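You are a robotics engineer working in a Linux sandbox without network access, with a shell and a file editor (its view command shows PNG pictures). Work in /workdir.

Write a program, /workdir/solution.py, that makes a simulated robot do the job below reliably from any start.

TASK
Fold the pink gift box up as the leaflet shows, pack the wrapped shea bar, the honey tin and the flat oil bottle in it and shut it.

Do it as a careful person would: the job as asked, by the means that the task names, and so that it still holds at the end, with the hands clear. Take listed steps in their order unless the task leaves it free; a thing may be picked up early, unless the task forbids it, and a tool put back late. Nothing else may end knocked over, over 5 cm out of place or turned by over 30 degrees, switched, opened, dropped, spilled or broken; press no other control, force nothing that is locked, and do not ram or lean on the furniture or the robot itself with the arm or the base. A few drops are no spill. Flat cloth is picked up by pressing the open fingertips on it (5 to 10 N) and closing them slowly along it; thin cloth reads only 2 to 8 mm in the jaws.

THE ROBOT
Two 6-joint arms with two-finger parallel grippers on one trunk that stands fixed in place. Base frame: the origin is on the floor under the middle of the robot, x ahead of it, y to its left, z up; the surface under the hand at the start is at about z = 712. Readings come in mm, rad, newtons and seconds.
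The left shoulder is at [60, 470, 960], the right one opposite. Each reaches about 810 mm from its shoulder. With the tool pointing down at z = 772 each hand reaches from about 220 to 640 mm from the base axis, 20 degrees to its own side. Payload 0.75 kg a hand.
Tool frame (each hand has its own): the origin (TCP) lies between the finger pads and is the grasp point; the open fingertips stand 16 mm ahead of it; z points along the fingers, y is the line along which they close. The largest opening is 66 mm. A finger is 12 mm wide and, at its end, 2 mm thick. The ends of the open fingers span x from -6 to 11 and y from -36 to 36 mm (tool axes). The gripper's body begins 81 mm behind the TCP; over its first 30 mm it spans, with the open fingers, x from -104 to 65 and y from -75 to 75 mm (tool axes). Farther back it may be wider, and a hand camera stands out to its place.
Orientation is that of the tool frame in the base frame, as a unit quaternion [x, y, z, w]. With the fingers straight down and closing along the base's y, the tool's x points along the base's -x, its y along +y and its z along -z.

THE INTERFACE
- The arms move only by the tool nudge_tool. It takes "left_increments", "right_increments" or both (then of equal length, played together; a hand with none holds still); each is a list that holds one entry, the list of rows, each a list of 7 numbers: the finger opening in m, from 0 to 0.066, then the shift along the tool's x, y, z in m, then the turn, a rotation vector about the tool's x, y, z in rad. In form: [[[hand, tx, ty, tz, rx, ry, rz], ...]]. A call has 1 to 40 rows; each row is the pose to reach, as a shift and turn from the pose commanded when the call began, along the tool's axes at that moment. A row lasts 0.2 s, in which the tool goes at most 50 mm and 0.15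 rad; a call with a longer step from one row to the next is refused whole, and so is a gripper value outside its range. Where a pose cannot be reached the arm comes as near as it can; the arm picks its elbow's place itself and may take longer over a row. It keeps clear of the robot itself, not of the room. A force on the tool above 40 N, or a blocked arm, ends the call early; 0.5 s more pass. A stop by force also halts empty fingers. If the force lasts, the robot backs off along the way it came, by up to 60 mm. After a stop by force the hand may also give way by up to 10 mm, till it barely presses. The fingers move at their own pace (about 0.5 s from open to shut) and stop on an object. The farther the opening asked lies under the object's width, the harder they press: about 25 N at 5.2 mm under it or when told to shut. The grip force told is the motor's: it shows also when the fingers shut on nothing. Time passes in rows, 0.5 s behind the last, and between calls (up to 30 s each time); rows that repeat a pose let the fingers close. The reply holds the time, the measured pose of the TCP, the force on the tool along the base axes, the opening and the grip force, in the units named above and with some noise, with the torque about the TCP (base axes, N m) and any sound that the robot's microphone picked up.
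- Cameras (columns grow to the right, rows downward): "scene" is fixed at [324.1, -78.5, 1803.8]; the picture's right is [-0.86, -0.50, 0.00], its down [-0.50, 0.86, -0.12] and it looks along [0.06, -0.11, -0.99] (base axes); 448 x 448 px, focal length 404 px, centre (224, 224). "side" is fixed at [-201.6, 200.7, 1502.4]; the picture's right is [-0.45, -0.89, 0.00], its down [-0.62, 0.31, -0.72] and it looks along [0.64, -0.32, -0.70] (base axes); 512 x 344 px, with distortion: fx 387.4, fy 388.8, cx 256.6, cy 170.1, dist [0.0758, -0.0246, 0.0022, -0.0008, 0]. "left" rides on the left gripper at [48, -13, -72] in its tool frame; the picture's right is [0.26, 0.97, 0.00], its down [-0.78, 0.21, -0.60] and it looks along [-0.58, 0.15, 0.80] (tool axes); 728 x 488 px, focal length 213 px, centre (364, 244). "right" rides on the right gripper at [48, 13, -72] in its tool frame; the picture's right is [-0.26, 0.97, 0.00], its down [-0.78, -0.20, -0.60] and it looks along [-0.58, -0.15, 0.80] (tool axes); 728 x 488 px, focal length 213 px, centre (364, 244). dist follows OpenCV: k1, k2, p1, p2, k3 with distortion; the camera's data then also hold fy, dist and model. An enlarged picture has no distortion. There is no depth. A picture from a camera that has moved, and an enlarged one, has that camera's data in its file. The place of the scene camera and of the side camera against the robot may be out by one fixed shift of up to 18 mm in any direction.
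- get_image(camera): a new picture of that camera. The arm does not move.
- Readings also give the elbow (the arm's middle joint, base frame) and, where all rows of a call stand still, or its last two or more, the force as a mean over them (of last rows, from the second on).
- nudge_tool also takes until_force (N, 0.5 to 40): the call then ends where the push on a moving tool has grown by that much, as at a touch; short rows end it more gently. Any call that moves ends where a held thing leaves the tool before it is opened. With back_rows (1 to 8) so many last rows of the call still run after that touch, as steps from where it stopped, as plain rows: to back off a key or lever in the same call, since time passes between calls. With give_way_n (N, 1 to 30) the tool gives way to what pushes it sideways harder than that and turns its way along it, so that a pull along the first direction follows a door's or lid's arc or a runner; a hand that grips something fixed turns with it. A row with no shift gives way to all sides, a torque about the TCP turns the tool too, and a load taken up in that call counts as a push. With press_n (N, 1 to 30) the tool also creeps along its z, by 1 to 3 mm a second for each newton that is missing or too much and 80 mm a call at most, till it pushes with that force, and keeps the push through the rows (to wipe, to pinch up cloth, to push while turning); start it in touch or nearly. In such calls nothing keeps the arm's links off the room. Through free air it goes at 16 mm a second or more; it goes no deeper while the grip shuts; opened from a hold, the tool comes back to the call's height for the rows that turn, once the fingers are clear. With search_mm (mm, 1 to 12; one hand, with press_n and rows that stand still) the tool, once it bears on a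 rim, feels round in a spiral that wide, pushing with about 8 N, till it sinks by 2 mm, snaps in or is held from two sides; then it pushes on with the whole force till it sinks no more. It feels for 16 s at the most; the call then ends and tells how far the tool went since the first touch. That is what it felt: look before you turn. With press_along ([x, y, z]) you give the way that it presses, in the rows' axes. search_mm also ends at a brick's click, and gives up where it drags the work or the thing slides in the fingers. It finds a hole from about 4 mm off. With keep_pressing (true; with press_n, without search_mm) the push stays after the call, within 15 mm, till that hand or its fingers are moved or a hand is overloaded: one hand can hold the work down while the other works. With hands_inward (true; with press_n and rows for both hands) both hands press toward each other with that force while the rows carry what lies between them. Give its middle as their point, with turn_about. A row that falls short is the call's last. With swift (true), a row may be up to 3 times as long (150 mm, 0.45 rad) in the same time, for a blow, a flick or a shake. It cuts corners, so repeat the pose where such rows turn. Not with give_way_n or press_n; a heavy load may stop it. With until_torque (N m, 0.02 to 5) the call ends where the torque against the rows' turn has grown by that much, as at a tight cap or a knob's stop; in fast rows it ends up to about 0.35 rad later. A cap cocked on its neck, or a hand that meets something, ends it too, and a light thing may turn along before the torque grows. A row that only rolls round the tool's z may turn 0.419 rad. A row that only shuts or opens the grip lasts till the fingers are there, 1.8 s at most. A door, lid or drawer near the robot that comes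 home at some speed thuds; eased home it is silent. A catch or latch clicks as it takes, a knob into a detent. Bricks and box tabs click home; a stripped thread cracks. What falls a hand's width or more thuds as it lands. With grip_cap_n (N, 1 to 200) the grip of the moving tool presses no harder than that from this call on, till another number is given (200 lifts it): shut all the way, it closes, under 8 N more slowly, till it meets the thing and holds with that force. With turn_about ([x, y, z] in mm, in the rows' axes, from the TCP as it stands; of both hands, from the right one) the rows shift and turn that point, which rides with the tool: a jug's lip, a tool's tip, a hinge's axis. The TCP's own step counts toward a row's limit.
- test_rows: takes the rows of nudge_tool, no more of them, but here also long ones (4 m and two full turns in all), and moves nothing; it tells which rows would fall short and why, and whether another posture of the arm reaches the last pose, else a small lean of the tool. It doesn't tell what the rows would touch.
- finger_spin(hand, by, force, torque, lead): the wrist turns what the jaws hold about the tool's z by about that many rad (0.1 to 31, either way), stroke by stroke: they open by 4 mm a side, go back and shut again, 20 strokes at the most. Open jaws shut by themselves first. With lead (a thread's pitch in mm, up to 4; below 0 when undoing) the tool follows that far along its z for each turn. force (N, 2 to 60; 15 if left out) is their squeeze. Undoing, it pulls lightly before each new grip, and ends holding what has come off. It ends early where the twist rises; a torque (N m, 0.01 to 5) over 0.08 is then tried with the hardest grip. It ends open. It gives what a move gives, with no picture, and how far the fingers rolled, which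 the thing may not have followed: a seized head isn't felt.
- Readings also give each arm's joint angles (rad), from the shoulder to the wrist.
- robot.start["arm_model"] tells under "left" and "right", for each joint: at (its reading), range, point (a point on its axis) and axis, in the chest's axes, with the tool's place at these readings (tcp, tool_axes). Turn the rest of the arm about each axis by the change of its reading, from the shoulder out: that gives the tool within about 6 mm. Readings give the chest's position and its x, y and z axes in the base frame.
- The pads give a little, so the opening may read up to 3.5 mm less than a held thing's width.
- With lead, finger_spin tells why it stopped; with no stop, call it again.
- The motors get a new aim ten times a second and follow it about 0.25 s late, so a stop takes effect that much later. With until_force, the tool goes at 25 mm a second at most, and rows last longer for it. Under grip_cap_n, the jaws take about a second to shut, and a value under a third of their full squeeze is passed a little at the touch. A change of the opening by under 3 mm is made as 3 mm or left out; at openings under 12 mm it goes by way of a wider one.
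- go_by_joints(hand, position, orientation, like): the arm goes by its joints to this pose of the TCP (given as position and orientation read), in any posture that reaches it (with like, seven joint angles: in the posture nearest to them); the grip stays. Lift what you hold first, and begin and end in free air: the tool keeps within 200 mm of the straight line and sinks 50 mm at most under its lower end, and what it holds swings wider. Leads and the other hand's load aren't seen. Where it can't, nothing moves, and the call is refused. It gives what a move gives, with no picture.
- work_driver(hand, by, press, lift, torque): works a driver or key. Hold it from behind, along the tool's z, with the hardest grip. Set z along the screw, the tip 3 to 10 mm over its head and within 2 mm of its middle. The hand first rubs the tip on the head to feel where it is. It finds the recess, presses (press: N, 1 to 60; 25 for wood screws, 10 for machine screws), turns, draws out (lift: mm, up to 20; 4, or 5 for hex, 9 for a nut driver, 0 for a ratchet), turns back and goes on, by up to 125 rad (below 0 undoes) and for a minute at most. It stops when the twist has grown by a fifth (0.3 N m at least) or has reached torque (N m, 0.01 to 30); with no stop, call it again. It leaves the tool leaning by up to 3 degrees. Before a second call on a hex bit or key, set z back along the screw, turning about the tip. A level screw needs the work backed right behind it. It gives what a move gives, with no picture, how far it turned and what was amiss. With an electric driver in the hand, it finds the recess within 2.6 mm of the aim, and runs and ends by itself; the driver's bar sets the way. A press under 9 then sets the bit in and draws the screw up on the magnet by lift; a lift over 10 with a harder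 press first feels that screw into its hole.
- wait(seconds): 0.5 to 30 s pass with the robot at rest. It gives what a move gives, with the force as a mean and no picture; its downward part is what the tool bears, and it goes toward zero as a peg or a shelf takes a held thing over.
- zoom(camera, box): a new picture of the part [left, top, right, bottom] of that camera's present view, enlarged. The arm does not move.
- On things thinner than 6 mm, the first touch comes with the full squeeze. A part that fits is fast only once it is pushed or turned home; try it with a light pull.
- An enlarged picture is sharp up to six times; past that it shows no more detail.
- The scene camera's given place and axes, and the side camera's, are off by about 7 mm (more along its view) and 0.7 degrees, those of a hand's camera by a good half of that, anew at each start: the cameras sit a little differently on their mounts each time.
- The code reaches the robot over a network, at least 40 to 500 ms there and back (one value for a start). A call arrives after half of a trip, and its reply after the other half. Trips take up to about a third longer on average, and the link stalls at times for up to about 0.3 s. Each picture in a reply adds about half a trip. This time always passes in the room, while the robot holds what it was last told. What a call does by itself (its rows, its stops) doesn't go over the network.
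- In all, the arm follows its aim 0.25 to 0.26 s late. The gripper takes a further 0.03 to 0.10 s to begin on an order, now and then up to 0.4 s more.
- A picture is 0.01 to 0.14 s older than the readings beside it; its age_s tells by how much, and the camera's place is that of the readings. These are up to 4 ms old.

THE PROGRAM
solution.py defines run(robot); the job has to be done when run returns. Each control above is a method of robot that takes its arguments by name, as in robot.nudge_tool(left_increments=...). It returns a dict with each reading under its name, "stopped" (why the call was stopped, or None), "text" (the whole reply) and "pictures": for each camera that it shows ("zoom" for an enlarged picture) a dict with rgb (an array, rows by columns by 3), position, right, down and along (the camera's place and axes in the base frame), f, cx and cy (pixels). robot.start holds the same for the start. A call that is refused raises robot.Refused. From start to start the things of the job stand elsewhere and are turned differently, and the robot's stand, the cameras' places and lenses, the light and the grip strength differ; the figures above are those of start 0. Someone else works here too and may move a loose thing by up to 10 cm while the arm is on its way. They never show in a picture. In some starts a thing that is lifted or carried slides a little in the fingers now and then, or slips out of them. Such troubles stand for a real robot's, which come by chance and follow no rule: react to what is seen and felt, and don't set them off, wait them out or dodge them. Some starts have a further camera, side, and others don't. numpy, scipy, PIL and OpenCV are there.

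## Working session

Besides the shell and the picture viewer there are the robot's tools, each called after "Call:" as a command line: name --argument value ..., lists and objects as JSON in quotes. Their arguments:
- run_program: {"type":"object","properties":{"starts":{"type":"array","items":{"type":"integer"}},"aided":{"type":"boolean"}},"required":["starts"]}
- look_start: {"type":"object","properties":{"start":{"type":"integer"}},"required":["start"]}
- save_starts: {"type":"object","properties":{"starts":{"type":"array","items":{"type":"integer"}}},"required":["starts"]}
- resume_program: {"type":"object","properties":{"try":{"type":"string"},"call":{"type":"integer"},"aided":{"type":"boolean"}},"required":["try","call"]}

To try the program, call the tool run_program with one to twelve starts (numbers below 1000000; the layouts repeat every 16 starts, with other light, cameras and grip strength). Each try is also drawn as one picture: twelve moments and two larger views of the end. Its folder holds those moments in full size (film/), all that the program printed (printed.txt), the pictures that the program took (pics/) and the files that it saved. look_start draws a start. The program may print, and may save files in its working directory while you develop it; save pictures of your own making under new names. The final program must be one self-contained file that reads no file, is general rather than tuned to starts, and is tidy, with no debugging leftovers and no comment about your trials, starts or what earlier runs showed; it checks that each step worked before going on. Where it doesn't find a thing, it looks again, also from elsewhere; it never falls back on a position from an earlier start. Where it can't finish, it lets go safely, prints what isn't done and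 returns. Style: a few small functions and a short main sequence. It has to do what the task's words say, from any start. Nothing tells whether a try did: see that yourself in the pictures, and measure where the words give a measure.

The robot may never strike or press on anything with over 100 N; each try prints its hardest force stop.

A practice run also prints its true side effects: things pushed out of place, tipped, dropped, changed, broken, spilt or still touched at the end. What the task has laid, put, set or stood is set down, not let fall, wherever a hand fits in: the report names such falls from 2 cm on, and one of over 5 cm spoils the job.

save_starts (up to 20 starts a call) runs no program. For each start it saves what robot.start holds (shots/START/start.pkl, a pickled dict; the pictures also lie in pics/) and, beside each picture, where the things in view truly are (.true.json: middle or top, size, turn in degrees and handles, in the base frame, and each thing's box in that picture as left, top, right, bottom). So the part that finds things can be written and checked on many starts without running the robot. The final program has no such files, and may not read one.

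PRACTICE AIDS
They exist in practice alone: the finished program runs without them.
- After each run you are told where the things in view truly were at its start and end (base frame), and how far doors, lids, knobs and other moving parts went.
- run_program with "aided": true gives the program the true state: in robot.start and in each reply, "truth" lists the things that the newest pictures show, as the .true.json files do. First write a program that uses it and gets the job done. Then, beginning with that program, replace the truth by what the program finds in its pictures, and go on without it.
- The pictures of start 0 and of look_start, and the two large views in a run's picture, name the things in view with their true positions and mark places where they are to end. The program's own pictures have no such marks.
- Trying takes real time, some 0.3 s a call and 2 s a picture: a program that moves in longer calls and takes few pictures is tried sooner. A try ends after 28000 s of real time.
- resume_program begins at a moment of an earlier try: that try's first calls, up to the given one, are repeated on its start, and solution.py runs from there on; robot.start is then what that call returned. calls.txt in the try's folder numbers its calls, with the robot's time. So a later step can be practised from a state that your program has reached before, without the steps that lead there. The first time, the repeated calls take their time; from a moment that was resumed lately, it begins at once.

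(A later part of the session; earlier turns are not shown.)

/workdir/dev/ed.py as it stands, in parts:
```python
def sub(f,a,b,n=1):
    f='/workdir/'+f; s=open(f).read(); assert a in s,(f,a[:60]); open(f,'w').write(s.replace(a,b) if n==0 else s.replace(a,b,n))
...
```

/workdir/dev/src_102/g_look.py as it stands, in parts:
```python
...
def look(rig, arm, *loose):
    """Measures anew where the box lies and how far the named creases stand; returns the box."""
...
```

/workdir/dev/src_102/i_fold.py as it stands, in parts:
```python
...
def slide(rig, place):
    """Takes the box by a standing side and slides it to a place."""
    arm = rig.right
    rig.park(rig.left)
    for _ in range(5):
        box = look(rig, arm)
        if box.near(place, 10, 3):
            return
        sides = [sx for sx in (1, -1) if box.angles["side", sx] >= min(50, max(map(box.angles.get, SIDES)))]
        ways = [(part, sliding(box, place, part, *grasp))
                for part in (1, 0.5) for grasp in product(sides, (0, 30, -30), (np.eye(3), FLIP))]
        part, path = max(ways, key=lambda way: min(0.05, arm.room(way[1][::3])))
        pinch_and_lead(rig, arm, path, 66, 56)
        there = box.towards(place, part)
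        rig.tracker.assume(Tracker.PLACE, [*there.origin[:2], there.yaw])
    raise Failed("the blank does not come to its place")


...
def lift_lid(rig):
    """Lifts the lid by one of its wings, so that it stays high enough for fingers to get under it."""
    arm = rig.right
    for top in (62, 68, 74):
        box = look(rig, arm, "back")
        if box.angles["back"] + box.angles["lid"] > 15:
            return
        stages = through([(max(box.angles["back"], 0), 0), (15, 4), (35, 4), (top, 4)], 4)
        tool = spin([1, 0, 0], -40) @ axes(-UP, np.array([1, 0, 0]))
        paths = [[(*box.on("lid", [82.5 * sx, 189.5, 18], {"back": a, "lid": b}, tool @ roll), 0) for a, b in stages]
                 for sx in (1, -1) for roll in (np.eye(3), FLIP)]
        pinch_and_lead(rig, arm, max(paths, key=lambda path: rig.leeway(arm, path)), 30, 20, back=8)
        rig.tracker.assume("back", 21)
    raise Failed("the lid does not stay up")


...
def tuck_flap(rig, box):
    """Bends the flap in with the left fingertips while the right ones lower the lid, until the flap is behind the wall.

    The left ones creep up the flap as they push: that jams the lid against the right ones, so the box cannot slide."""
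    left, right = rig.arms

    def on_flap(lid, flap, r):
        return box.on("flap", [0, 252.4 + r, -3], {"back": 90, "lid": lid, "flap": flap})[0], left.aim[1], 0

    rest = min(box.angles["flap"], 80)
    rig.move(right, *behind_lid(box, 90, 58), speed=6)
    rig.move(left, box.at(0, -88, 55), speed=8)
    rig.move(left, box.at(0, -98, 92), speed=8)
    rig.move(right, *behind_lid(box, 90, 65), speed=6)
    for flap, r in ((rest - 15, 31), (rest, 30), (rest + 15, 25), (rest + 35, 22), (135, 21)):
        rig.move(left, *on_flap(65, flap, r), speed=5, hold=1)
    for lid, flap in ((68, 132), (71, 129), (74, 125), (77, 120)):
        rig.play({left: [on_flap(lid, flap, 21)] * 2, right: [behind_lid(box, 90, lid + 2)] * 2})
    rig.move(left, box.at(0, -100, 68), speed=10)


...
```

```bash
cd /workdir; for s in 121 123; do echo "--- $s"; awk '/===== 6/,/===== 7/' runs/103_start$s/log.txt | cut -c1-150; done; echo; awk '/===== 1 /,/===== 3/' runs/103_start122/log.txt | cut -c1-220
```

```text
--- 121
===== 6 raise_back call 506 1240s real 1054s (381 -8 714 y-179 t0) LS=89 RS=89 LFE=90 RFE=90 LBE=85 RBE=84 FW=89 WT=87 IW=92
506 1244s look left (383 -9 y181) err [ 2.7 -1.4] 0.1
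508 1254s hold left -3 
512 1273s look right BW LID (383 -10 y181) err [ 1.6 -1.5] -0.1 BW=-1/0 LID=1/-0
517 1298s look right FLAP (383 -9 y181) err [ 2. -1.] 0.0 FLAP=-2/0
523 1323s stroke right FLAP 0 
533 1337s look right FLAP (382 -9 y181) err [ 1.8 -1.9] 0.1 FLAP=-1/1
538 1362s stroke right FLAP 0 
548 1376s look right FLAP (382 -9 y181) err [ 1.7 -1.7] 0.1 FLAP=26/23
553 1404s pinch_and_lead right  34 30 
561 1415s look right BW LID (381 -10 y180) err [ 2.5 -1.9] 0.1 BW=39/40 LID=1/0
===== 7 crease_lid call 565 1415s real 1151s (379 -9 713 y-180 t0) LS=89 RS=89 LFE=90 RFE=90 LBE=86 RBE=85 FW=89 WT=87 IW=92 BW=40 FLAP=3
--- 123
===== 6 raise_back call 545 1333s real 1096s (390 -14 713 y-180 t0) LS=89 RS=89 LFE=90 RFE=90 LBE=86 RBE=85 FW=89 WT=88 IW=91
545 1336s look left (385 -11 y181) err [-4.5  2.4] 0.8
547 1347s hold left -3 
551 1366s look right BW LID (385 -12 y181) err [-4.4  2.2] 0.6 BW=-0/0 LID=1/-0
556 1391s look right FLAP (384 -12 y180) err [-5.1  1.5] 0.5 FLAP=-2/0
562 1416s stroke right FLAP 0 
572 1431s look right FLAP (384 -11 y180) err [-5.5  2.3] 0.4 FLAP=-2/0
577 1455s stroke right FLAP 0 
587 1470s look right FLAP (384 -11 y180) err [-4.9  1.7] 0.4 FLAP=-1/0
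592 1496s stroke right FLAP 0 
602 1511s look right FLAP (383 -11 y180) err [-5.   1.7] 0.5 FLAP=-1/0
607 1536s stroke right FLAP 0 
617 1551s look right FLAP (384 -11 y180) err [-4.9  1.6] 0.4 FLAP=21/22
622 1579s pinch_and_lead right  34 30 
630 1598s look right BW LID (381 -13 y179) err [-5.6  1.1] 0.2 BW=40/41 LID=1/1
===== 7 crease_lid call 635 1598s real 1258s (387 -15 713 y179 t0) LS=89 RS=89 LFE=90 RFE=90 LBE=86 RBE=86 FW=89 WT=88 IW=92 BW=41 LID=1 FLAP=3

===== 1 clear_the_way call 36 101s real 84s (428 -141 713 y-144 t0)
36 101s find_items   tin s0.84 [233  59 722][5 0] t0 bottle s0.85 [577  61 721][ 4 -2] t0 bar s0.86 [380 120 722][ 5 -1] t0
37 116s take left tin  tin s0.75 [233  59 722][5 0] t0 w49.7
42 129s set_down left tin  tin s0.75 [515 144 722] t0 w57.6
48 133s find_items   tin s0.85 [515 144 722][ 5 -1] t0 bottle s0.84 [577  61 721][ 4 -2] t0 bar s0.86 [380 120 722][ 5 -1] t0
50 take left bar  RAISED Failed('the wrapped shea bar is not in the fingers') (428 -141 713 y-144 t0)
Trouble making room for the blank the wrapped shea bar is not in the fingers
60 158s find_items   tin s0.85 [515 144 722][ 5 -1] t0 bottle s0.84 [577  61 721][ 4 -2] t0 bar s0.85 [455  80 722][ 4 -1] t0
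61 176s take left bar  bar s0.81 [457  80 722][ 2 -1] t0 w39.2
67 194s set_down left bar  bar s0.81 [511 224 722] t0 w47.2
75 198s find_items   tin s0.86 [515 144 722][ 5 -1] t0 bottle s0.85 [577  61 721][ 4 -2] t0 bar s0.85 [511 224 722][6 0] t0
===== 2 fetch_blank call 77 198s real 169s (428 -141 713 y-144 t0)
77 206s look right (432 -141 y216) err [ 4.1 -0.6] -0.5
79 220s drag right  w20.2
86 226s look right (389 -108 y216) err [ 3.2 -0.3] 0.1
88 242s look right RS (389 -108 y216) err [ 3.1 -0.1] 0.2 RS=1/0
93 260s stroke right RS 1 
102 277s look right RS (389 -106 y216) err [ 2.1 -0.7] 0.2 RS=9/12
107 stroke right RS 9 RAISED Stopped('stopped in row 2 (right hand): the force on the tool passed its limit at 40 N (the readings are from after the  (388 -106 713 y-144 t0) RS=20
Trouble bringing the blank within reach stopped in row 2 (right hand): the force on the tool passed its limit at 40 N (the readings are from
121 306s look right (394 -103 y216) err [ 3.  -0.1] -0.3 RS=10/20
123 314s look right RS (393 -103 y216) err [ 2.7 -0.7] -0.3 RS=17/20
127 332s stroke right RS 17 
136 338s look right RS (402 -96 y215) err [ 2.1 -0.6] -0.8 RS=24/25
140 360s stroke right RS 24 
152 368s look right RS (421 -82 y215) err [ 1.6 -1.4] -0.5 RS=59/58
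156 371s look right (421 -81 y214) err [ 1.3 -0.6] -0.5
158 394s pinch_and_lead right  66 56 
165 398s look right (389 -103 y181) err [ 2.  -1.3] -0.4
===== 3 fold_sides call 167 398s real 334s (387 -102 714 y-179 t0) RS=58
```

```bash
cd /workdir; cat src/a_head.py src/b_arm.py src/f_rig.py
```

```text
"""Folds the pink gift box, packs the shea bar, the honey tin and the oil bottle in it, and shuts it.

A hinged model of the blank is fitted to the card's edges in the pictures. That gives the box's place, the angle of
every crease and the errors of the arms' readings. Card springs back, so each fold is worked, measured and worked
again until it stays. A pose is (fingertips, tool axes, opening); lengths are in mm and angles in degrees, except for
joint angles and rotation vectors.
"""
from contextlib import suppress
from itertools import compress, islice, product

import cv2
import numpy as np
from scipy.ndimage import map_coordinates
from scipy.spatial.transform import Rotation

UP = np.array([0.0, 0.0, 1.0])
TABLE = 712.0
CARD = 3.0
FLIP = np.diag([-1.0, -1.0, 1.0])  # half a turn about the tool's axis
TIP = np.array([3.0, 0.0, 16.0])  # middle of the shut fingertips, tool frame
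BODY = np.array([[x, side * y, -81] for x, y in ((-104, 30), (-20, 75), (20, 75), (65, 30)) for side in (-1, 1)])
OUTERMOST = np.vstack([BODY, (3, -42, 16), (3, 42, 16), (-108, 0, -135), (42, 0, -154), (0, 42, -154), (0, -42, -154)])
TRUNK = (180, 860)  # the robot's own body lies behind this x and below this z
DECK = (192, 800)  # its deck hides what lies behind this x and below this z
JOINTS = [0, 1, 3, 4, 5, 6]
DEAD_BAND = np.radians([0.27, 0.13, 0.19, 0.14, 0.1, 0.33])  # lag of each unloaded joint through friction
STIFFNESS = 1000 * np.array([70, 265, 210, 78, 55, 10])  # of each joint, N mm per rad
HAND = np.array([(0, y, -96, 24) for y in (-55, -20, 20, 55)] + [(0, y, -50, 22) for y in (-25, 25)]  # as balls
                + [(-45, 0, -105, 30), (-78, 0, -105, 34), (46, 0, -85, 27), (0, 0, -140, 40), (0, 0, -190, 40)])
FINGERS = np.array([(364, 184), (170, 212), (90, 330), (60, 420), (0, 420), (0, 488),  # hidden in a hand's picture
                    (728, 488), (728, 420), (668, 420), (638, 330), (558, 212)])


class Failed(Exception):
    """A step could not be done."""


class Stopped(Failed):
    """A move did not run its course."""


# ---- Geometry --------------------------------------------------------------------------------------------------------

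def unit(v):
    v = np.asarray(v, float)
    return v / np.linalg.norm(v)


def along(degrees):
    return np.array([np.cos(np.radians(degrees)), np.sin(np.radians(degrees))])


def azimuth(v):
    return np.degrees(np.arctan2(v[1], v[0]))


def turn(rotvec):
    return cv2.Rodrigues(np.asarray(rotvec, float))[0]


def turn_of(R):
    return Rotation.from_matrix(R).as_rotvec()


def spin(axis, degrees):
    return turn(unit(axis) * np.radians(degrees))


def axes(z, y):
    """Tool axes with the fingers along z, closing as nearly as may be along y."""
    z = unit(z)
    y = unit(y - z * (z @ y))
    return np.column_stack([np.cross(y, z), y, z])


def lean(azimuth, tilt, roll=0.0):
    """Tool pointing down with its wrist leaning towards an azimuth; at roll 0 the jaws close across the lean."""
    u = spin(UP, azimuth)[:, 0]
    t = np.radians(tilt)
    return axes(-u * np.sin(t) - UP * np.cos(t), np.cross(u, UP)) @ spin(UP, roll)


def rows_between(a, b, shift, angle):
    """How many steps of at most that shift and angle lead from one pose to another."""
    return int(max(np.linalg.norm(b[0] - a[0]) / shift, np.linalg.norm(turn_of(b[1] @ a[1].T)) / angle)) + 1


def between(a, b, steps):
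    """Evenly spaced poses after a, up to b."""
    swing = turn_of(b[1] @ a[1].T)
    return [(a[0] + (b[0] - a[0]) * t, turn(swing * t) @ a[1], b[2]) for t in np.arange(1, steps + 1) / steps]


def through(stages, steps):
    """Evenly spaced rows of numbers that lead through the given ones."""
    legs = zip(stages, stages[1:], np.broadcast_to(steps, len(stages) - 1))
    return np.vstack([np.linspace(a, b, count, endpoint=False) for a, b, count in legs] + [stages[-1]])


def off_trunk(tip, R):
    """How far a hand keeps from the robot's own body."""
    return (tip + (OUTERMOST - TIP) @ R.T - [TRUNK[0], np.inf, TRUNK[1]]).max(1).min()


def spared(tip, R, margin):
    """The nearest place above and ahead at which a hand keeps that far from the robot's own body."""
    return tip + max(0, margin - off_trunk(tip, R)) * np.array([1, 0, 1])


def gap(path, other):
    """The least distance between two hands anywhere on their paths."""
    a, b = (np.vstack([tip + (HAND[:, :3] - TIP) @ R.T for tip, R, _ in poses]) for poses in (path, other))
    reach = np.tile(HAND[:, 3], len(path))[:, None] + np.tile(HAND[:, 3], len(other))
    return (np.linalg.norm(a[:, None] - b, axis=2) - reach).min()


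# ---- The arms --------------------------------------------------------------------------------------------------------

class Arm:
    """One arm: its kinematics, the error of its readings and the pose it was last told."""

    def __init__(self, name, start):
        model = start["arm_model"][name]
        chest = np.array(start["chest position"], float)
        self.name = name
        self.side = 1 if name == "left" else -1
        self.eye = np.array([48, -13 * self.side, -72]) - TIP  # its camera, from the fingertips
        self.rest = np.array(model["at"])[JOINTS]
        self.range = np.array(model["range"])[JOINTS] + [0.04, -0.04]
        self.range[[2, 4], 0] = 0.22  # clear of the stretched elbow and of the straight wrist
        self.points = np.array(model["point"])[JOINTS] + chest
        self.axes = np.array([unit(model["axis"][j]) for j in JOINTS])
        self.tcp = np.array(model["tcp"]) + chest
        self.tool = Rotation.from_matrix(np.array(model["tool_axes"]).T).as_matrix()
        self.error = np.zeros(18)  # joint zeros, base shift and turn, camera shift and turn
        self.update(start)
        self.push = np.zeros(3)  # force that the fingertips are to exert
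        self.aim, self.sure = (None, None, 66.0), False
        self.rest_here()

    def update(self, reply):
        self.read = (np.array(reply[self.name + "_position"], float),
                     Rotation.from_quat(reply[self.name + "_orientation"]).as_matrix())
        self.q = np.array(reply[self.name + "_joint angles"])[JOINTS]
        self.width = reply[self.name + "_gripper_width"]
        self.squeeze = reply[self.name + "_gripper_force"]
        self.force = np.array(reply[self.name + "_force"], float)

    def chain(self, q):
        """TCP, tool axes, and a point and the direction of each joint's axis."""
        R, shift, points, directions = np.eye(3), np.zeros(3), [], []
        for point, axis, angle in zip(self.points, self.axes, q - self.rest):
            points.append(R @ point + shift)
            directions.append(R @ axis)
            step = turn(axis * angle)
            shift = shift + R @ (point - step @ point)
            R = R @ step
        return R @ self.tcp + shift, R @ self.tool, np.array(points), np.array(directions)

    def effect(self, q, point):
        """How joint angles and a shift and turn of the arm's base move a point that rides on the tool."""
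        _, _, points, directions = self.chain(q)
        eye = np.eye(3)
        return np.block([[np.cross(directions, point - points).T, eye, np.cross(eye, point - points[1]).T],
                         [directions.T, 0 * eye, eye]])

    def true_chain(self, q):
        p, R, points, directions = self.chain(q + self.error[:6])
        tilt = turn(self.error[9:12])
        return tilt @ (p - points[1]) + points[1] + self.error[6:9], tilt @ R, points, directions

    def corrected(self, read, q):
        """The true TCP and tool axes behind a reading."""
        p, R = self.chain(q)[:2]
        true_p, true_R = self.true_chain(q)[:2]
        return read[0] + true_p - p, true_R @ R.T @ read[1]

    def pose(self):
        """Where the fingertips truly are, and the tool's axes."""
        p, R = self.corrected(self.read, self.q)
        return p + R @ TIP, R

    def solve(self, tip, R, q, bounded=False):
        """Joint angles near q that put the fingertips there, and by how much they miss.

        Bounded, the joints keep inside their ranges, and the tool rather leans than misses its place."""
        low, high = self.range.T if bounded else (-9, 9)
        weight = 30 if bounded else 200
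        for _ in range(40):
            q = np.clip(q, low, high)
            p, now, points, directions = self.true_chain(q)
            p = p + now @ TIP
            miss = np.r_[tip - p, weight * turn_of(R @ now.T)]
            J = np.vstack([np.cross(directions, p - points).T, weight * directions.T])
            J = J * ~((q <= low) & (miss @ J < 0) | (q >= high) & (miss @ J > 0))
            step = np.linalg.solve(J.T @ J + 9 * np.eye(6), J.T @ miss)
            if np.abs(step).max() < 5e-5:
                break
            q = q + step * min(1, 0.4 / np.abs(step).max())
        return np.clip(q, low, high), np.linalg.norm(miss)

    def posture(self, tip, R):
        """Joint angles for a pose, elbow up and with the wrist unwound."""
        away = tip - 216 * R[:, 2] - self.points[1]
        ahead = self.tcp - self.points[1]
        waist = self.rest[0] + np.arctan2(away[1], away[0]) - np.arctan2(ahead[1], ahead[0])
        q = np.array([waist, 0.6, 1.2, 0.0, 1.2, 0.0])
        q[5] = turn_of(self.chain(q)[1].T @ R)[2] * np.sign(self.axes[5] @ self.tool[:, 2])
        q = self.solve(tip, R, q)[0]
        return (q + np.pi) % (2 * np.pi) - np.pi

    def stretch(self, pose):
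        """The distance from shoulder to wrist, as a share of the most."""
        wrist = pose[0] - 216 * pose[1][:, 2]
        return np.linalg.norm(wrist - self.points[1]) / np.linalg.norm(np.diff(self.points[[1, 2, 4]], axis=0), axis=1).sum()

    def room(self, path):
        """How far, in rad, a path keeps from the ends of the joints' ranges; below zero if it is out of reach."""
        q, least = self.posture(*path[0][:2]), np.inf
        for tip, R, _ in path:
            q, miss = self.solve(tip, R, q)
            least = min(least, (q - self.range[:, 0]).min(), (self.range[:, 1] - q).min(), 1 - miss, off_trunk(tip, R) / 100)
        return least

    def best_roll(self, path):
        """Of the two rolls that give the same grip, the path in that one which leaves the joints more room."""
        return max(([(tip, R @ roll, grip) for tip, R, grip in path] for roll in (np.eye(3), FLIP)), key=self.room)

    def trail(self):
        """How far the fingertips are from their aim."""
        return np.linalg.norm(self.pose()[0] - self.aim[0])

    def sag(self, q):
        """How far each joint gives under the arm's own weight."""
        p, R, points, directions = self.chain(q)
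        weights = ((points[2], 9.1, 2), (points[4], 4.9, 3), (p - 90 * R[:, 2] - 2 * R[:, 0], 2.6, 6))
        return sum((np.cross(at - points, -weight * UP) * directions).sum(1) * (np.arange(6) < borne)
                   for at, weight, borne in weights) / STIFFNESS

    def rest_here(self):
        """Takes the present pose as the aim; what the motors were last told is guessed, if that is no longer sure."""
        if not self.sure:
            self.told = self.chain(self.q - self.sag(self.q))[:2]
        self.aim_q, self.lag, self.strain = self.q, np.zeros(6), np.zeros(6)
        self.aim = (*self.pose(), self.aim[2])

    def line(self, tip=None, R=None, grip=None, speed=30, start=None):
        """Evenly spaced poses from the present aim (or from start) to a new one."""
        start = start or self.aim
        end = [old if new is None else new for old, new in zip(start, (tip, R, grip))]
        return between(start, end, rows_between(start, end, speed, min(0.11, speed / 100)))

    def across(self, start, end, R, grip, speed=35):
        """Poses that lead from one point to another at an even slope, while the wrist turns the way its joints allow."""
        q0, q1, path = self.solve(start, self.aim[1], self.aim_q, bounded=True)[0], self.posture(end, R), []
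        steps = int(max(np.linalg.norm(end - start) / speed, np.abs(q1 - q0).max() / 0.12)) + 1
        for t in np.arange(1, steps + 1) / steps:
            p, M = self.true_chain(q0 + (q1 - q0) * t)[:2]
            path.append((spared(np.r_[(p + M @ TIP)[:2], start[2] + t * (end[2] - start[2])], M, 12), M, grip))
        return path

    def commands(self, path):
        """The poses to tell the motors so that the fingertips follow a path in spite of errors and friction."""
        out = []
        for tip, R, grip in path:
            q, miss = self.solve(tip, R, self.aim_q)
            if miss > 1 or (np.minimum(q - self.range[:, 0], self.range[:, 1] - q) < 0).any():
                q = self.solve(tip, R, self.aim_q, bounded=True)[0]
            strain = self.effect(q, tip)[:3, :6].T @ self.push / STIFFNESS
            self.lag = np.clip(self.lag + (q + strain - self.aim_q - self.strain) / np.radians(0.15), -1, 1)
            self.aim_q, self.strain = q, strain
            sag = self.sag(q)
            out.append((*self.chain(q + strain - sag + self.lag * (DEAD_BAND + 0.56 * np.abs(sag)))[:2], grip))
        return out


# ---- Moving ----------------------------------------------------------------------------------------------------------

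class Rig:
    """Both arms, the cameras, and what is known about the box and the things to pack."""

    def __init__(self, robot):
        self.robot = robot
        self.left, self.right = self.arms = Arm("left", robot.start), Arm("right", robot.start)
        self.scene = View(robot.start["pictures"]["scene"])
        self.tracker, self.items, self.clicks = Tracker(self.arms), gifts(), 0

    @property
    def box(self):
        return self.tracker.box

    def other(self, arm):
        return self.right if arm is self.left else self.left

    def leeway(self, arm, path):
        """How well a path keeps within the arm's reach and clear of the other hand; below zero if it does not."""
        return min(arm.room(path), (gap(path, [self.other(arm).aim]) - 15) / 300)

    def call(self, tool, **arguments):
        reply = getattr(self.robot, tool)(**arguments)
        self.clicks += reply["text"].count("click")
        if "left_position" in reply:
            for arm in self.arms:
                arm.update(reply)
        return reply

    def play(self, paths, **options):
        """Runs the arms along their paths together."""
        count = max(len(path) for path in paths.values())
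        plans = {arm: arm.commands(path + path[-1:] * (count - len(path))) for arm, path in paths.items()}
        rows = {arm: [arm.told] for arm in paths}
        for step in range(count):
            parts = max(rows_between(rows[arm][-1], plans[arm][step], 48, 0.145) for arm in paths)
            for arm in paths:
                rows[arm] += between(rows[arm][-1], plans[arm][step], parts)
        for first in range(1, max(map(len, rows.values())), 40):
            for arm in paths:
                p0, R0 = arm.told[:2]
                options[arm.name + "_increments"] = [[
                    [float(np.clip(grip, 0, 66)) / 1000, *((p - p0) @ R0 / 1000).tolist(), *turn_of(R0.T @ R).tolist()]
                    for p, R, grip in rows[arm][first:first + 40]]]
            reply = self.call("nudge_tool", **options)
            for arm in paths:
                arm.told, arm.aim = rows[arm][:first + 40][-1], paths[arm][-1]
                arm.sure &= "out of reach" not in reply["text"]
            if reply["stopped"]:
                for arm in self.arms:
                    arm.push, arm.sure = 0 * UP, False
                    arm.rest_here()
                raise Stopped(reply["stopped"])

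    def move(self, arm, tip=None, R=None, grip=None, speed=30, hold=0, **options):
        path = arm.line(tip, R, grip, speed)
        self.play({arm: path + path[-1:] * hold}, **options)

    def resync(self, arm):
        """Gives the motors a known aim again, in free air."""
        if arm.room([arm.aim]) > 0.1:
            p, R = arm.told[:2]
            self.call("go_by_joints", hand=arm.name, position=p.tolist(), like=np.insert(arm.q, 2, 0).tolist(),
                      orientation=Rotation.from_matrix(R).as_quat().tolist())
            arm.sure = True

    def travel(self, arm, tip, R, grip=None, over=None):
        """Goes up, across above the box, and down to a pose."""
        if arm.push.any():
            self.withdraw(arm)
        over = over or max(self.box.rims()[:, 2].max() + 40, TABLE + 70)
        start, end = np.r_[arm.aim[0][:2], max(over, arm.aim[0][2])], np.r_[tip[:2], max(over, tip[2])]
        path = arm.line(start) + arm.across(start, end, R, arm.aim[2] if grip is None else grip)
        if not arm.sure or arm.trail() > 7:
            self.play({arm: path})
            self.resync(arm)
            path = [arm.aim]
        self.play({arm: path + arm.line(tip, R, start=path[-1], speed=20)})

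    def follow(self, arm, path, most=25):
        """Follows a path against a springy load, pushing the harder the farther the fingertips trail."""
        for first in range(0, len(path), 2):
            self.play({arm: path[first:first + 2]})
            J = arm.effect(arm.q, arm.aim[0])[:3, :6]
            arm.push = arm.push + 0.8 * np.linalg.solve(J / STIFFNESS @ J.T + 0.3 * np.eye(3), arm.aim[0] - arm.pose()[0])
            arm.push = arm.push * min(1, most / max(np.linalg.norm(arm.push), 1))

    def guarded(self, arm, path, rows=3):
        """Follows a path and stops if something holds the hand back."""
        for first in range(0, len(path), rows):
            self.play({arm: path[first:first + rows]})
            if arm.trail() > 14:
                raise Stopped(f"the {arm.name} hand was held back")

    def touch(self, arm, tip, R, grip, force=3):
        """Lowers the hand onto what lies at that pose; returns the shift to where it was met."""
        self.move(arm, tip + 7 * UP, R, grip, speed=15)
        arm.push = -force * UP
        self.move(arm, tip, speed=4, hold=1)
        return (arm.pose()[0] - tip) * UP

    def press(self, arm, tip, R, grip, force):
        """Goes to what lies at that pose and stays pressed on it."""
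        self.travel(arm, tip + 10 * UP - 20 * R[:, 2], R, grip)
        rise = self.touch(arm, tip, R, grip)
        arm.push = -force * UP
        self.move(arm, tip + rise, hold=1)

    def withdraw(self, arm, grip=None):
        """Eases off, opens as far as told and draws the fingers back along themselves."""
        arm.push = 0 * UP
        self.move(arm, grip=grip, hold=0 if grip is None else 2)
        self.move(arm, spared(arm.aim[0] - 28 * arm.aim[1][:, 2], arm.aim[1], 3), speed=12)

    def park(self, *arms):
        """Takes hands out of each other's way and out of the scene camera's view."""
        for arm in arms:
            tip = np.array([260, 400 * arm.side, 1000])
            if np.linalg.norm(arm.aim[0] - tip) > 40:
                self.travel(arm, tip, lean(90 * arm.side, 0, 90 * arm.side))

    def let_go(self):
        """Frees both hands from whatever they touch and takes them away."""
        for _ in range(3):
            with suppress(Stopped, self.robot.Refused):
                for arm in sorted(self.arms, key=lambda arm: arm.push.any()):
                    arm.rest_here()
                    arm.push = 0 * UP
                    self.move(arm, arm.aim[0] + 3 * UP, grip=min(66, arm.width + 14), hold=2)
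                    self.move(arm, spared(arm.aim[0] + 20 * UP - 15 * arm.aim[1][:, 2], arm.aim[1], 12), grip=66, speed=5)
                return self.park(*self.arms)

    def picture(self, arm):
        return View(self.call("get_image", camera=arm.name)["pictures"][arm.name], arm)

    def overview(self, x, y, half):
        """An enlarged picture of a part of the table from the scene camera, with the hands out of its way."""
        self.park(*self.arms)
        size = self.scene.rgb.shape[0]
        half = min(half * self.scene.f / (self.scene.position[2] - TABLE), size / 2)
        corner = np.clip(self.scene.project(np.array([x, y, TABLE])) - half, 0, size - 2 * half)
        reply = self.call("zoom", camera="scene", box=[int(edge) for edge in (*corner, *(corner + 2 * half))])
        view = View(reply["pictures"]["zoom"])
        self.tracker.place(view)
        return view
```

```bash
cd /workdir; python3 - <<'E'
import sys; sys.path.insert(0,'dev')
from ed import sub
sub('src/i_fold.py','''    for top in (62, 68, 74):
        box = look(rig, arm, "back")''','''    for _ in range(5):
        box = look(rig, arm, "back")''')
sub('src/i_fold.py','(35, 4), (top, 4)], 4)','(35, 4), (74, 4)], 4)')
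sub('src/i_fold.py','''    """Bends the flap in with the left fingertips while the right ones lower the lid, until the flap is behind the wall.

    The left ones creep up the flap as they push: that jams the lid against the right ones, so the box cannot slide."""''','''    """Bends the flap in with the left fingertips while the right ones lower the lid, until the flap is behind the wall.

    The left ones creep up the flap as they push, so that the right ones bear the load rather than the loose box."""''')
E
cat src/c_box.py src/d_sight.py src/e_items.py
```

```text
# ---- The box ---------------------------------------------------------------------------------------------------------

def mirrored(half):
    return half + [(-x, y) for x, y in half[::-1]]


def blank():
    """The panels of the flat blank: parent, a point of the crease, the way out from the crease, and outline."""
    panels = {
        "base": (None, None, None, mirrored([(86.5, -71.7), (86.5, 71.6)])),
        "front": ("base", (0, -71.7), (0, -1), mirrored([(87.5, -119.8), (87.5, -71.7)])),
        "top": ("front", (0, -119.8), (0, -1), mirrored([(83.3, -126.7), (83.5, -119.8)])),
        "inner": ("top", (0, -126.7), (0, -1), mirrored(
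            [(29.5, -172.5), (31, -175.5), (63.5, -175.5), (65, -172.5), (80.7, -172.5), (83.3, -126.7)])),
        "back": ("base", (0, 71.6), (0, 1), mirrored([(87.5, 71.6), (87.5, 119.5)])),
        "lid": ("back", (0, 119.5), (0, 1), mirrored([(83, 119.5), (83, 252.4)])),
        "flap": ("lid", (0, 252.4), (0, 1), mirrored([(77, 252.4), (66, 294.5)]))}
    for sx in (1, -1):
        def half(outline):
            return [(sx * x, y) for x, y in outline[::sx]]
        panels["side", sx] = ("base", (86.5 * sx, 0), (sx, 0), half([(86.5, -69), (134.8, -69), (134.8, 69), (86.5, 69)]))
        panels["ear", sx, -1] = (("side", sx), (0, -68), (0, -1), half(
            [(89.5, -128), (122.8, -128), (132.8, -108), (132.8, -68), (89.5, -68)]))
        panels["ear", sx, 1] = (("side", sx), (0, 68), (0, 1), half(
            [(89.5, 68), (132.8, 68), (132.8, 104.5), (122.8, 124.3), (89.5, 124.3)]))
        panels["wing", sx] = ("lid", (82.2 * sx, 0), (sx, 0), half(
            [(82.2, 126.5), (90, 129.5), (97, 134.5), (104, 141.5), (113, 155), (121.5, 170), (121.5, 232), (82.2, 247.5)]))
    return panels


def rim(outline):
    """Points every 4 mm along an outline, with the outward direction at each."""
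    rows = []
    for a, b in zip(np.array(outline), np.roll(outline, -1, 0)):
        way, length = unit(b - a), np.linalg.norm(b - a)
        rows += [(*(a + way * s), 0, way[1], -way[0], 0) for s in np.arange(2 + length % 4 / 2, length - 1.9, 4)]
    return np.array(rows)


PANELS = blank()
CREASES = list(PANELS)[1:]
RIMS = {name: rim(panel[3]) for name, panel in PANELS.items()}
SIDES = [("side", 1), ("side", -1)]
LOCKED = ["front", "top", "inner", ("ear", 1, -1), ("ear", -1, -1), *SIDES]  # what the tabs hold in place
FLAPS = {"inner": (48.5, [(0, -124)]), "flap": (42, [(0, 252.4)]),  # how long each is, and where its crease may be worked
         **{("side", sx): (48.3, [(86.5 * sx, y) for y in (0, 22, -22, 44, -44)]) for sx in (1, -1)},
         **{("wing", sx): (39.3, [(82.2 * sx, 200)]) for sx in (1, -1)}}


class Box:
    """Place and folds of the box; its frame has x to its right, y to its back and its origin under the base's middle."""

    def __init__(self, x, y, yaw, angles=None):
        self.origin, self.yaw, self.R = np.array([x, y, TABLE]), yaw, spin(UP, yaw)
        self.angles = angles or dict.fromkeys(CREASES, 0.0)

    def at(self, x, y, z=0.0):
        return self.origin + self.R @ [x, y, z]

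    def way(self, x, y, z=0.0):
        return self.R @ unit([x, y, z])

    def frames(self):
        """For each panel, the turn and shift that lead from the flat blank to the room, and the creases that carry it."""
        frames = {"base": (self.R, self.at(0, 0, CARD / 2), {})}
        for name in CREASES:
            parent, point, out, _ = PANELS[name]
            R, shift, creases = frames[parent]
            point, axis = np.array([*point, 0]), np.array([out[1], -out[0], 0])
            fold = turn(axis * np.radians(self.angles[name]))
            frames[name] = (R @ fold, shift + R @ (point - fold @ point), {**creases, name: (shift + R @ point, R @ axis)})
        return frames

    def faces(self):
        """The corners of both faces of every panel."""
        return [np.array(PANELS[name][3]) @ R[:, :2].T + shift + side * CARD / 2 * R[:, 2]
                for name, (R, shift, _) in self.frames().items() for side in (-1, 1)]

    def rims(self):
        """Points along the edges of every panel."""
        return np.vstack([RIMS[name][:, :3] @ R.T + shift for name, (R, shift, _) in self.frames().items()])

    def cover(self):
        """Points of the table that lie under the box."""
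        middles = [face.mean(0) for face in self.faces()[::2]]
        return np.vstack([self.rims()[::2], middles])[:, :2]

    def local(self, points):
        """Points on the table as seen in the box's frame."""
        return (points - self.origin[:2]) @ self.R[:2, :2]

    def on(self, name, point, folds, tool=np.eye(3)):
        """Where a point and axes that ride on a panel of the blank come to be with some creases folded otherwise."""
        R, shift, _ = Box(*self.origin[:2], self.yaw, {**self.angles, **folds}).frames()[name]
        return R @ point + shift, R @ tool

    def near(self, goal, shift, degrees):
        return np.linalg.norm(self.origin - goal.origin) < shift and abs(self.towards(goal, 1).yaw - self.yaw) < degrees

    def towards(self, goal, share):
        """The box that share of the way to another place."""
        x, y, _ = self.origin + share * (goal.origin - self.origin)
        return Box(x, y, self.yaw + share * ((goal.yaw - self.yaw + 180) % 360 - 180), self.angles)


SIDE_PLACE = Box(385, -105, 180)  # here the right hand reaches both sides
WORKPLACE = Box(362, -24, 180)  # here the hands reach the ears and the front wall
LAST_PLACE = Box(380, -12, 180)  # here they have room for the rest


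# ---- Seeing the box --------------------------------------------------------------------------------------------------

def drawn(outlines, shape):
    """A mask of what the outlines cover."""
    mask = np.zeros(shape, np.uint8)
    for outline in outlines:
        cv2.fillPoly(mask, [np.round((np.clip(outline, -9999, 9999) - 0.5) * 8).astype(np.int32)], 1, shift=3)
    return mask


def sample(image, pixels):
    return map_coordinates(image, [pixels[..., 1] - 0.5, pixels[..., 0] - 0.5], order=1, mode="nearest")


def past_deck(eye, rays):
    """Whether rays from a camera go down clear of the robot's deck."""
    return rays[..., 0] * (eye[2] - DECK[1]) > np.minimum(rays[..., 2], 0) * (eye[0] - DECK[0])


class View:
    """A picture, the place of its camera, and which of its pixels show card (1), table (-1) or neither."""

    def __init__(self, picture, arm=None):
        self.rgb, self.f, self.centre = picture["rgb"], picture["f"], np.array([picture["cx"], picture["cy"]])
        self.given = np.array(picture["position"], float), np.column_stack([picture[k] for k in ("right", "down", "along")])
        self.arm, self.reading = arm, arm and (arm.read, arm.q)
        logs = np.log(cv2.GaussianBlur(self.rgb.astype(np.float32), (0, 0), 0.7) + 8)
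        red, blue = logs[..., 0] - logs[..., 1], logs[..., 2] - logs[..., 1]
        self.hue = np.dstack([red, blue])
        self.light, self.pink = logs[..., 0], np.minimum(red + blue, 1.3 * red)
        self.pink[(self.rgb[..., 0] > 252) & (self.rgb[..., 1] < 245) & (blue > -0.05)] += 0.12  # card in the sun
        self.place(np.zeros(6))
        rays = np.dstack([*np.indices(red.shape)[::-1] - self.centre[:, None, None], np.full(red.shape, self.f)])
        self.free = (1 - drawn([FINGERS] if arm else [], red.shape)) * past_deck(self.position, rays @ self.axes.T)
        card = (self.pink > 0.14) & (self.light > np.log(70))
        table = (self.pink < 0.1) & (blue < 0) & (self.light > np.log(100)) & (self.rgb[..., 1] < 250)
        self.evidence = (card.astype(np.float32) - table) * self.free
        slope = cv2.GaussianBlur(np.hypot(*np.gradient(logs[..., 1])), (0, 0), 1.2)
        self.lines = np.pad((np.minimum(10 * slope, 1) * self.free)[1:-1, 1:-1], 1)

    def place(self, slack):
        """Puts the camera where the arm's calibration and a further small shift and turn say it is."""
        self.position, self.axes = self.given
        if self.arm:
            (p, R), (true_p, self.tool) = self.reading[0], self.arm.corrected(*self.reading)
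            self.position = true_p + self.tool @ ((self.position - p) @ R + self.arm.error[12:15])
            self.axes = self.tool @ turn(self.arm.error[15:]) @ R.T @ self.axes
        self.position, self.axes = self.position + slack[:3], turn(slack[3:]) @ self.axes

    def project(self, points):
        ahead = (points - self.position) @ self.axes
        return self.centre + self.f * ahead[..., :2] / np.maximum(ahead[..., 2:], 5)

    def plan(self, image, middle, half, step, height):
        """An image as seen from straight above on a level plane; columns run along x and rows along y."""
        grid = np.arange(-half, half + step / 2, step)
        points = np.stack(np.broadcast_arrays(middle[0] + grid, middle[1] + grid[:, None], height), -1)
        pixels = (self.project(points) - 0.5).astype(np.float32)
        return cv2.remap(image, pixels[..., 0], pixels[..., 1], cv2.INTER_LINEAR)

    def bare(self, spots, radius):
        """Whether the table around each spot is in the picture and has nothing but its own hue."""
        hues = np.array([self.plan(self.hue, spot, radius, 4, TABLE) for spot in spots])
        shown = [self.plan(np.float32(self.free), spot, radius + 12, 4, TABLE).all() for spot in spots]
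        return ((abs(hues - np.median(hues, axis=(0, 1, 2))).max(3) > 0.16).mean((1, 2)) < 0.02) & shown

    def shadow(self, box):
        """The pixels that a box covers."""
        return drawn([self.project(face) for face in box.faces()], self.pink.shape)

    def mismatch(self, box):
        """The share of table seen where the panels around the base should be, and of card seen around the box."""
        covered = self.shadow(box)
        inside = self.evidence[covered > drawn([self.project(box.faces()[0])], covered.shape)]
        around = self.evidence[cv2.dilate(covered, np.ones((17, 17))) > cv2.dilate(covered, np.ones((5, 5)))]
        return (inside < 0).sum() / max(1, (inside > 0).sum()), (around > 0).sum() / max(1, around.size)

    def edges(self, pixels, normals, reach):
        """How far along each normal the card ends, and whether such an end was found."""
        steps = np.arange(-reach - 3, reach + 3.1, 0.5)
        lines = pixels[:, None] + steps[:, None] * normals[:, None]
        pink, light, free = (sample(image, lines) for image in (self.pink, self.light, self.free))
        ends = (pink[:, :-12] > 0.14) & (pink[:, 12:] < 0.14) & (light[:, 12:] > light[:, :-12] - 0.6)
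        slope = pink[:, 4:-8] - pink[:, 8:-4]
        merit = slope * ends * free[:, 12:] * free[:, :-12] / (1 + (steps[6:-6] / reach) ** 2 / 2)
        rows, best = np.arange(len(pixels)), np.clip(merit.argmax(1), 1, merit.shape[1] - 2)
        a, b, c = (slope[rows, best + k] for k in (-1, 0, 1))
        nudge = np.clip(0.25 * (a - c) / np.minimum(a - 2 * b + c, -1e-6), -0.5, 0.5)
        return steps[best + 6] + nudge, (merit[rows, best] > 0.05) & (best == merit.argmax(1))


class Tracker:
    """A Kalman filter over both arms' errors, a hand camera's slack, the box's place and folds, and the scene camera."""

    SLACK, PLACE, FOLDS, SCENE = slice(36, 42), slice(42, 45), slice(45, -6), slice(-6, None)

    def __init__(self, arms):
        self.state = np.zeros(51 + len(CREASES))
        self.parts = {arm: slice(18 * i, 18 * i + 18) for i, arm in enumerate(arms)}
        for arm, part in self.parts.items():
            arm.error = self.state[part]
        arm_doubt = np.r_[np.radians([1, 1, 1, 2, 2, 2]), [4] * 3, [0.005] * 3, [4] * 3, [0.007] * 3]
        self.cov = np.diag(np.r_[arm_doubt, arm_doubt, [1] * 9, [0.3] * len(CREASES), [12] * 3, [0.012] * 3] ** 2)

    @property
    def box(self):
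        return Box(*self.state[self.PLACE], dict(zip(CREASES, self.state[self.FOLDS])))

    def index(self, part):
        return np.arange(len(self.state))[45 + CREASES.index(part) if part in CREASES else part]

    def assume(self, part, value, doubt=4):
        """Replaces what is known about a crease or another part of the state."""
        index = np.atleast_1d(self.index(part))
        self.cov[index], self.cov[:, index] = 0, 0
        self.state[index], self.cov[index, index] = value, np.square(doubt)

    def place(self, view):
        view.place(self.state[self.SLACK if view.arm else self.SCENE])

    def search(self, view, yaws):
        """Finds the box anywhere on the table, at one of these turns."""
        middle, box, found = np.array([380, -60]), self.box, []
        seen = view.plan(view.evidence, middle, 600, 3, TABLE)
        for yaw in yaws:
            faces = [(view.position + (face - view.position) * (TABLE - view.position[2]) / (face[:, 2:] - view.position[2]))
                     for face in Box(*box.origin[:2], yaw, box.angles).faces()]
            shape = drawn([(face - box.origin)[:, :2] / 3 + 110.5 for face in faces], (221, 221))
            _, score, _, at = cv2.minMaxLoc(cv2.matchTemplate(seen, shape.astype(np.float32), cv2.TM_CCORR))
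            found.append((score, *(middle - 270 + 3 * np.array(at)), yaw))
        self.assume(self.PLACE, max(found)[1:], [20, 20, 4])

    def scan(self, views, names, expected):
        """Finds roughly how far the named creases are folded."""
        box, trust = self.box, 0 if "lid" in names else 12  # the lines printed on the lid look like edges

        def merit(angles):
            box.angles.update(zip(names, angles))
            rims = box.rims()
            card = sum(cv2.sumElems(view.evidence * view.shadow(box))[0] for view in views)
            lines = sum(sample(view.lines, view.project(rims)).sum() for view in views)
            return card + trust * lines - abs(angles - expected).sum()

        steps = np.arange(-30 * (names[0][0] == "ear"), {"inner": 127, "lid": 93}.get(names[-1], 115), 3.0 * len(names))
        return max(product(steps, repeat=len(names)), key=merit)

    def outline(self, view):
        """Pixels of the box's outline, the outward normal at each, and how the state moves them along it."""
        box, rows, edge_on = self.box, [], []
        covered = view.shadow(box)
        for name, (R, shift, creases) in box.frames().items():
            facing = unit(view.position - shift) @ R[:, 2]
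            points = RIMS[name][:, :3] @ R.T + shift + np.sign(facing) * CARD / 2 * R[:, 2]
            edge_on += [view.project(points)] * int(abs(facing) < 0.12)
            out = RIMS[name][:, 3:] @ R.T
            across = np.cross(np.cross(out, R[:, 2]), points - view.position)
            across *= (np.sign((across * out).sum(1)) / np.linalg.norm(across @ view.axes[:, :2], axis=1))[:, None]
            depth = (points - view.position) @ view.axes[:, 2]
            pull = across * view.f / np.maximum(depth, 5)[:, None]
            J = np.zeros((len(points), len(self.state)))
            J[:, self.SLACK if view.arm else self.SCENE] = -np.c_[pull, np.cross(points - view.position, pull)]
            J[:, self.PLACE] = np.c_[pull[:, :2], np.radians(np.cross(points - box.origin, pull)[:, 2])]
            for crease, (point, axis) in creases.items():
                J[:, self.index(crease)] = np.radians(np.cross(points - point, pull) @ axis)
            rows.append((view.project(points), across @ view.axes[:, :2], J, np.linalg.norm(pull, axis=1), depth))
        pixels, normals, J, scale, depth = map(np.concatenate, zip(*rows))
        if view.arm:
            J[:, self.parts[view.arm]] = J[:, self.SLACK] @ np.c_[
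                view.arm.effect(view.reading[1], view.position), np.kron(np.eye(2), view.tool)]
        keep = (depth > 30) & (pixels > 4).all(1) & (pixels < np.array(covered.shape[::-1]) - 4).all(1)
        keep &= sample(view.free, pixels) > sample(cv2.dilate(drawn(edge_on, covered.shape), np.ones((7, 7))), pixels)
        for beyond in (2 + 2.5 * scale, 4 + 4 * scale):
            keep &= sample(covered, pixels + beyond[:, None] * normals) == 0
        return pixels[keep], normals[keep], J[keep], scale[keep]

    def misfit(self, view, reach):
        """How far the card's edges lie from the outline, how much each counts, and how the state moves them."""
        self.place(view)
        pixels, normals, J, scale = self.outline(view)
        misses, found = view.edges(pixels, normals, reach)
        return misses, found / (1 + (5 * misses / reach) ** 2) / (max(reach / 4, 1) ** 2 + scale ** 2), J

    def fit(self, views, loose=()):
        """Fits the state to the card's edges; keeps the result and returns True if the pictures bear it out."""
        self.assume(self.SLACK, 0, np.repeat([0.5, 0.002], 3))
        before, prior, known = self.state.copy(), self.state.copy(), np.linalg.inv(self.cov)
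        folds = [self.index(name) for name in loose]
        for reach in (30, 20, 20, 12, 9, 8, 5, 4, 3, 3):
            if loose and reach == 9:
                self.state[folds] = prior[folds] = self.scan(views, loose, before[folds])
            misses, weights, J = map(np.concatenate, zip(*[self.misfit(view, reach) for view in views]))
            if reach > 9:
                weights *= ~J[:, folds].any(1)
            information = known + J.T @ (J * weights[:, None])
            self.state += np.linalg.solve(information, J.T @ (weights * misses) + known @ (prior - self.state))
        holes, spill = np.max([view.mismatch(self.box) for view in views], axis=0)
        surprise = (self.state - prior) @ known @ (self.state - prior)
        if ((weights > 0) & (abs(misses) < 1.5)).sum() > 40 and holes < 0.25 and spill < 0.2 and surprise < 60:
            self.cov = np.linalg.inv(information)
            return True
        self.state[:] = before
        for view in views:
            self.place(view)
        return False

    def loosen(self, loose):
        """Allows for what the hands may have done to the box since it was last seen."""
        self.assume(self.PLACE, self.state[self.PLACE], np.maximum(self.cov.diagonal()[self.PLACE] ** 0.5, [12, 12, 4]))
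        angles = self.box.angles
        firm = LOCKED if angles["front"] > 85 else ()
        for name, angle in angles.items():
            self.assume(name, angle, 4 if name in loose else 0.2 if name in firm else 1 if abs(angle) < 5 else 2)

    def update(self, views, loose=()):
        """Fits the box where it was, or else wherever the pictures show it."""
        if self.fit(views, loose):
            return True
        place = self.state[self.PLACE].copy()
        self.search(views[0], place[2] + np.arange(-48, 49, 4))
        if self.fit(views, loose):
            return True
        self.assume(self.PLACE, place, [12, 12, 4])
        return False


# ---- Seeing the gifts ------------------------------------------------------------------------------------------------

def oblong(left, right, low, high):
    return np.array([(left, low), (right, low), (right, high), (left, high)], float)


def disc(radius):
    return radius * np.array([along(a) for a in range(0, 360, 10)])


def tones(rgb):
    """Brightness, yellowness and redness, in a form that the strength of the light only shifts."""
    red, green, blue = np.log(np.float32(rgb) + 20).transpose(2, 0, 1)
    return np.dstack([green, 1.2 * (green - blue), 2 * (red - green)])


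class Item:
    """A thing to pack: how its top looks (x runs across the grip), its slot in the box, and where it was last seen."""

    def __init__(self, name, slot, symmetry, outline, *patches):
        self.name, self.slot, self.symmetry, self.outline, self.patches = name, slot, symmetry, outline, patches
        self.width, self.radius = np.ptp(outline[:, 0]), np.linalg.norm(outline, axis=1).max() + 2
        self.place, self.yaw, self.boxed = None, 0.0, False

    def likeness(self, yaw, step):
        """A drawing of the thing on the table, with pixels that many mm wide."""
        half = int(self.radius / step)
        rgb = np.full((6 * half + 3, 6 * half + 3, 3), (150, 133, 108), np.float32)
        for outline, colour in self.patches:
            rgb[drawn([(outline @ spin(UP, yaw)[:2, :2].T / step + half + 0.5) * 3], rgb.shape[:2]) > 0] = colour
        return cv2.GaussianBlur(tones(cv2.resize(rgb, (2 * half + 1,) * 2, interpolation=cv2.INTER_AREA)), (0, 0), 1 / step)

    def match(self, view, middle, reach, step, yaws, alone=False):
        """The best likeness near a point, with the table around it or alone: its score, place and turn."""
        seen, found = view.plan(view.rgb, middle, reach + step * int(self.radius / step), step, TABLE + 20), []
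        seen = cv2.GaussianBlur(tones(seen), (0, 0), 1 / step)
        for yaw in yaws:
            likeness = self.likeness(yaw, step)
            mask = drawn([1.08 * self.outline @ spin(UP, yaw)[:2, :2].T / step + len(likeness) / 2], likeness.shape[:2])
            scores = cv2.matchTemplate(seen, likeness, cv2.TM_CCOEFF_NORMED, mask=mask if alone else None)
            _, score, _, at = cv2.minMaxLoc(np.nan_to_num(scores, posinf=0))
            found.append((score, *(middle[:2] - reach + step * np.array(at)), yaw))
        score, x, y, yaw = max(found)
        return score, np.array([x, y]), yaw

    def find(self, view, middle, reach, rivals):
        """Looks for the thing around a point; returns whether it is there and nothing else fits better."""
        _, place, yaw = self.match(view, middle, reach, 2, range(0, self.symmetry, 10))
        score, self.place, self.yaw = self.match(view, place, 6, 0.75, yaw + np.arange(-8, 9, 2)[:self.symmetry])
        return self.in_place(view) and all(
            rival.match(view, place, 8, 2, range(0, rival.symmetry, 10))[0] < score for rival in rivals if rival is not self)

    def in_place(self, view):
        """Whether a picture shows the thing where it was last seen."""
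        return self.match(view, self.place, 7, 1, self.yaw + np.array([-4, 0, 4]), alone=True)[0] > 0.5

    def footprint(self):
        return self.outline @ spin(UP, self.yaw)[:2, :2].T + self.place


def gifts():
    bar, tin, bottle, ink = oblong(-20, 20, -31, 31), disc(25.5), oblong(-18, 18, -35, 35), (165, 150, 110)
    return [
        Item("honey tin", (1, -26), 1, tin, (tin, (175, 170, 165)), (disc(22.5), (220, 190, 105)),
             (disc(13), (200, 170, 95))),
        Item("flat oil bottle", (-43, 25), 360, bottle, (oblong(-17.5, 17.5, -35, 20), (70, 100, 50)),
             (oblong(-14, 14, -26, 11), (205, 200, 175)), (oblong(-8, 8, 21, 35), (195, 145, 50))),
        Item("wrapped shea bar", (41, 28), 180, bar, (bar, (215, 200, 155)), (oblong(-2.5, 2.5, -26, 26), ink),
             (oblong(7, 11, -15, 15), ink), (oblong(-11, -7, -15, 15), ink))]
```

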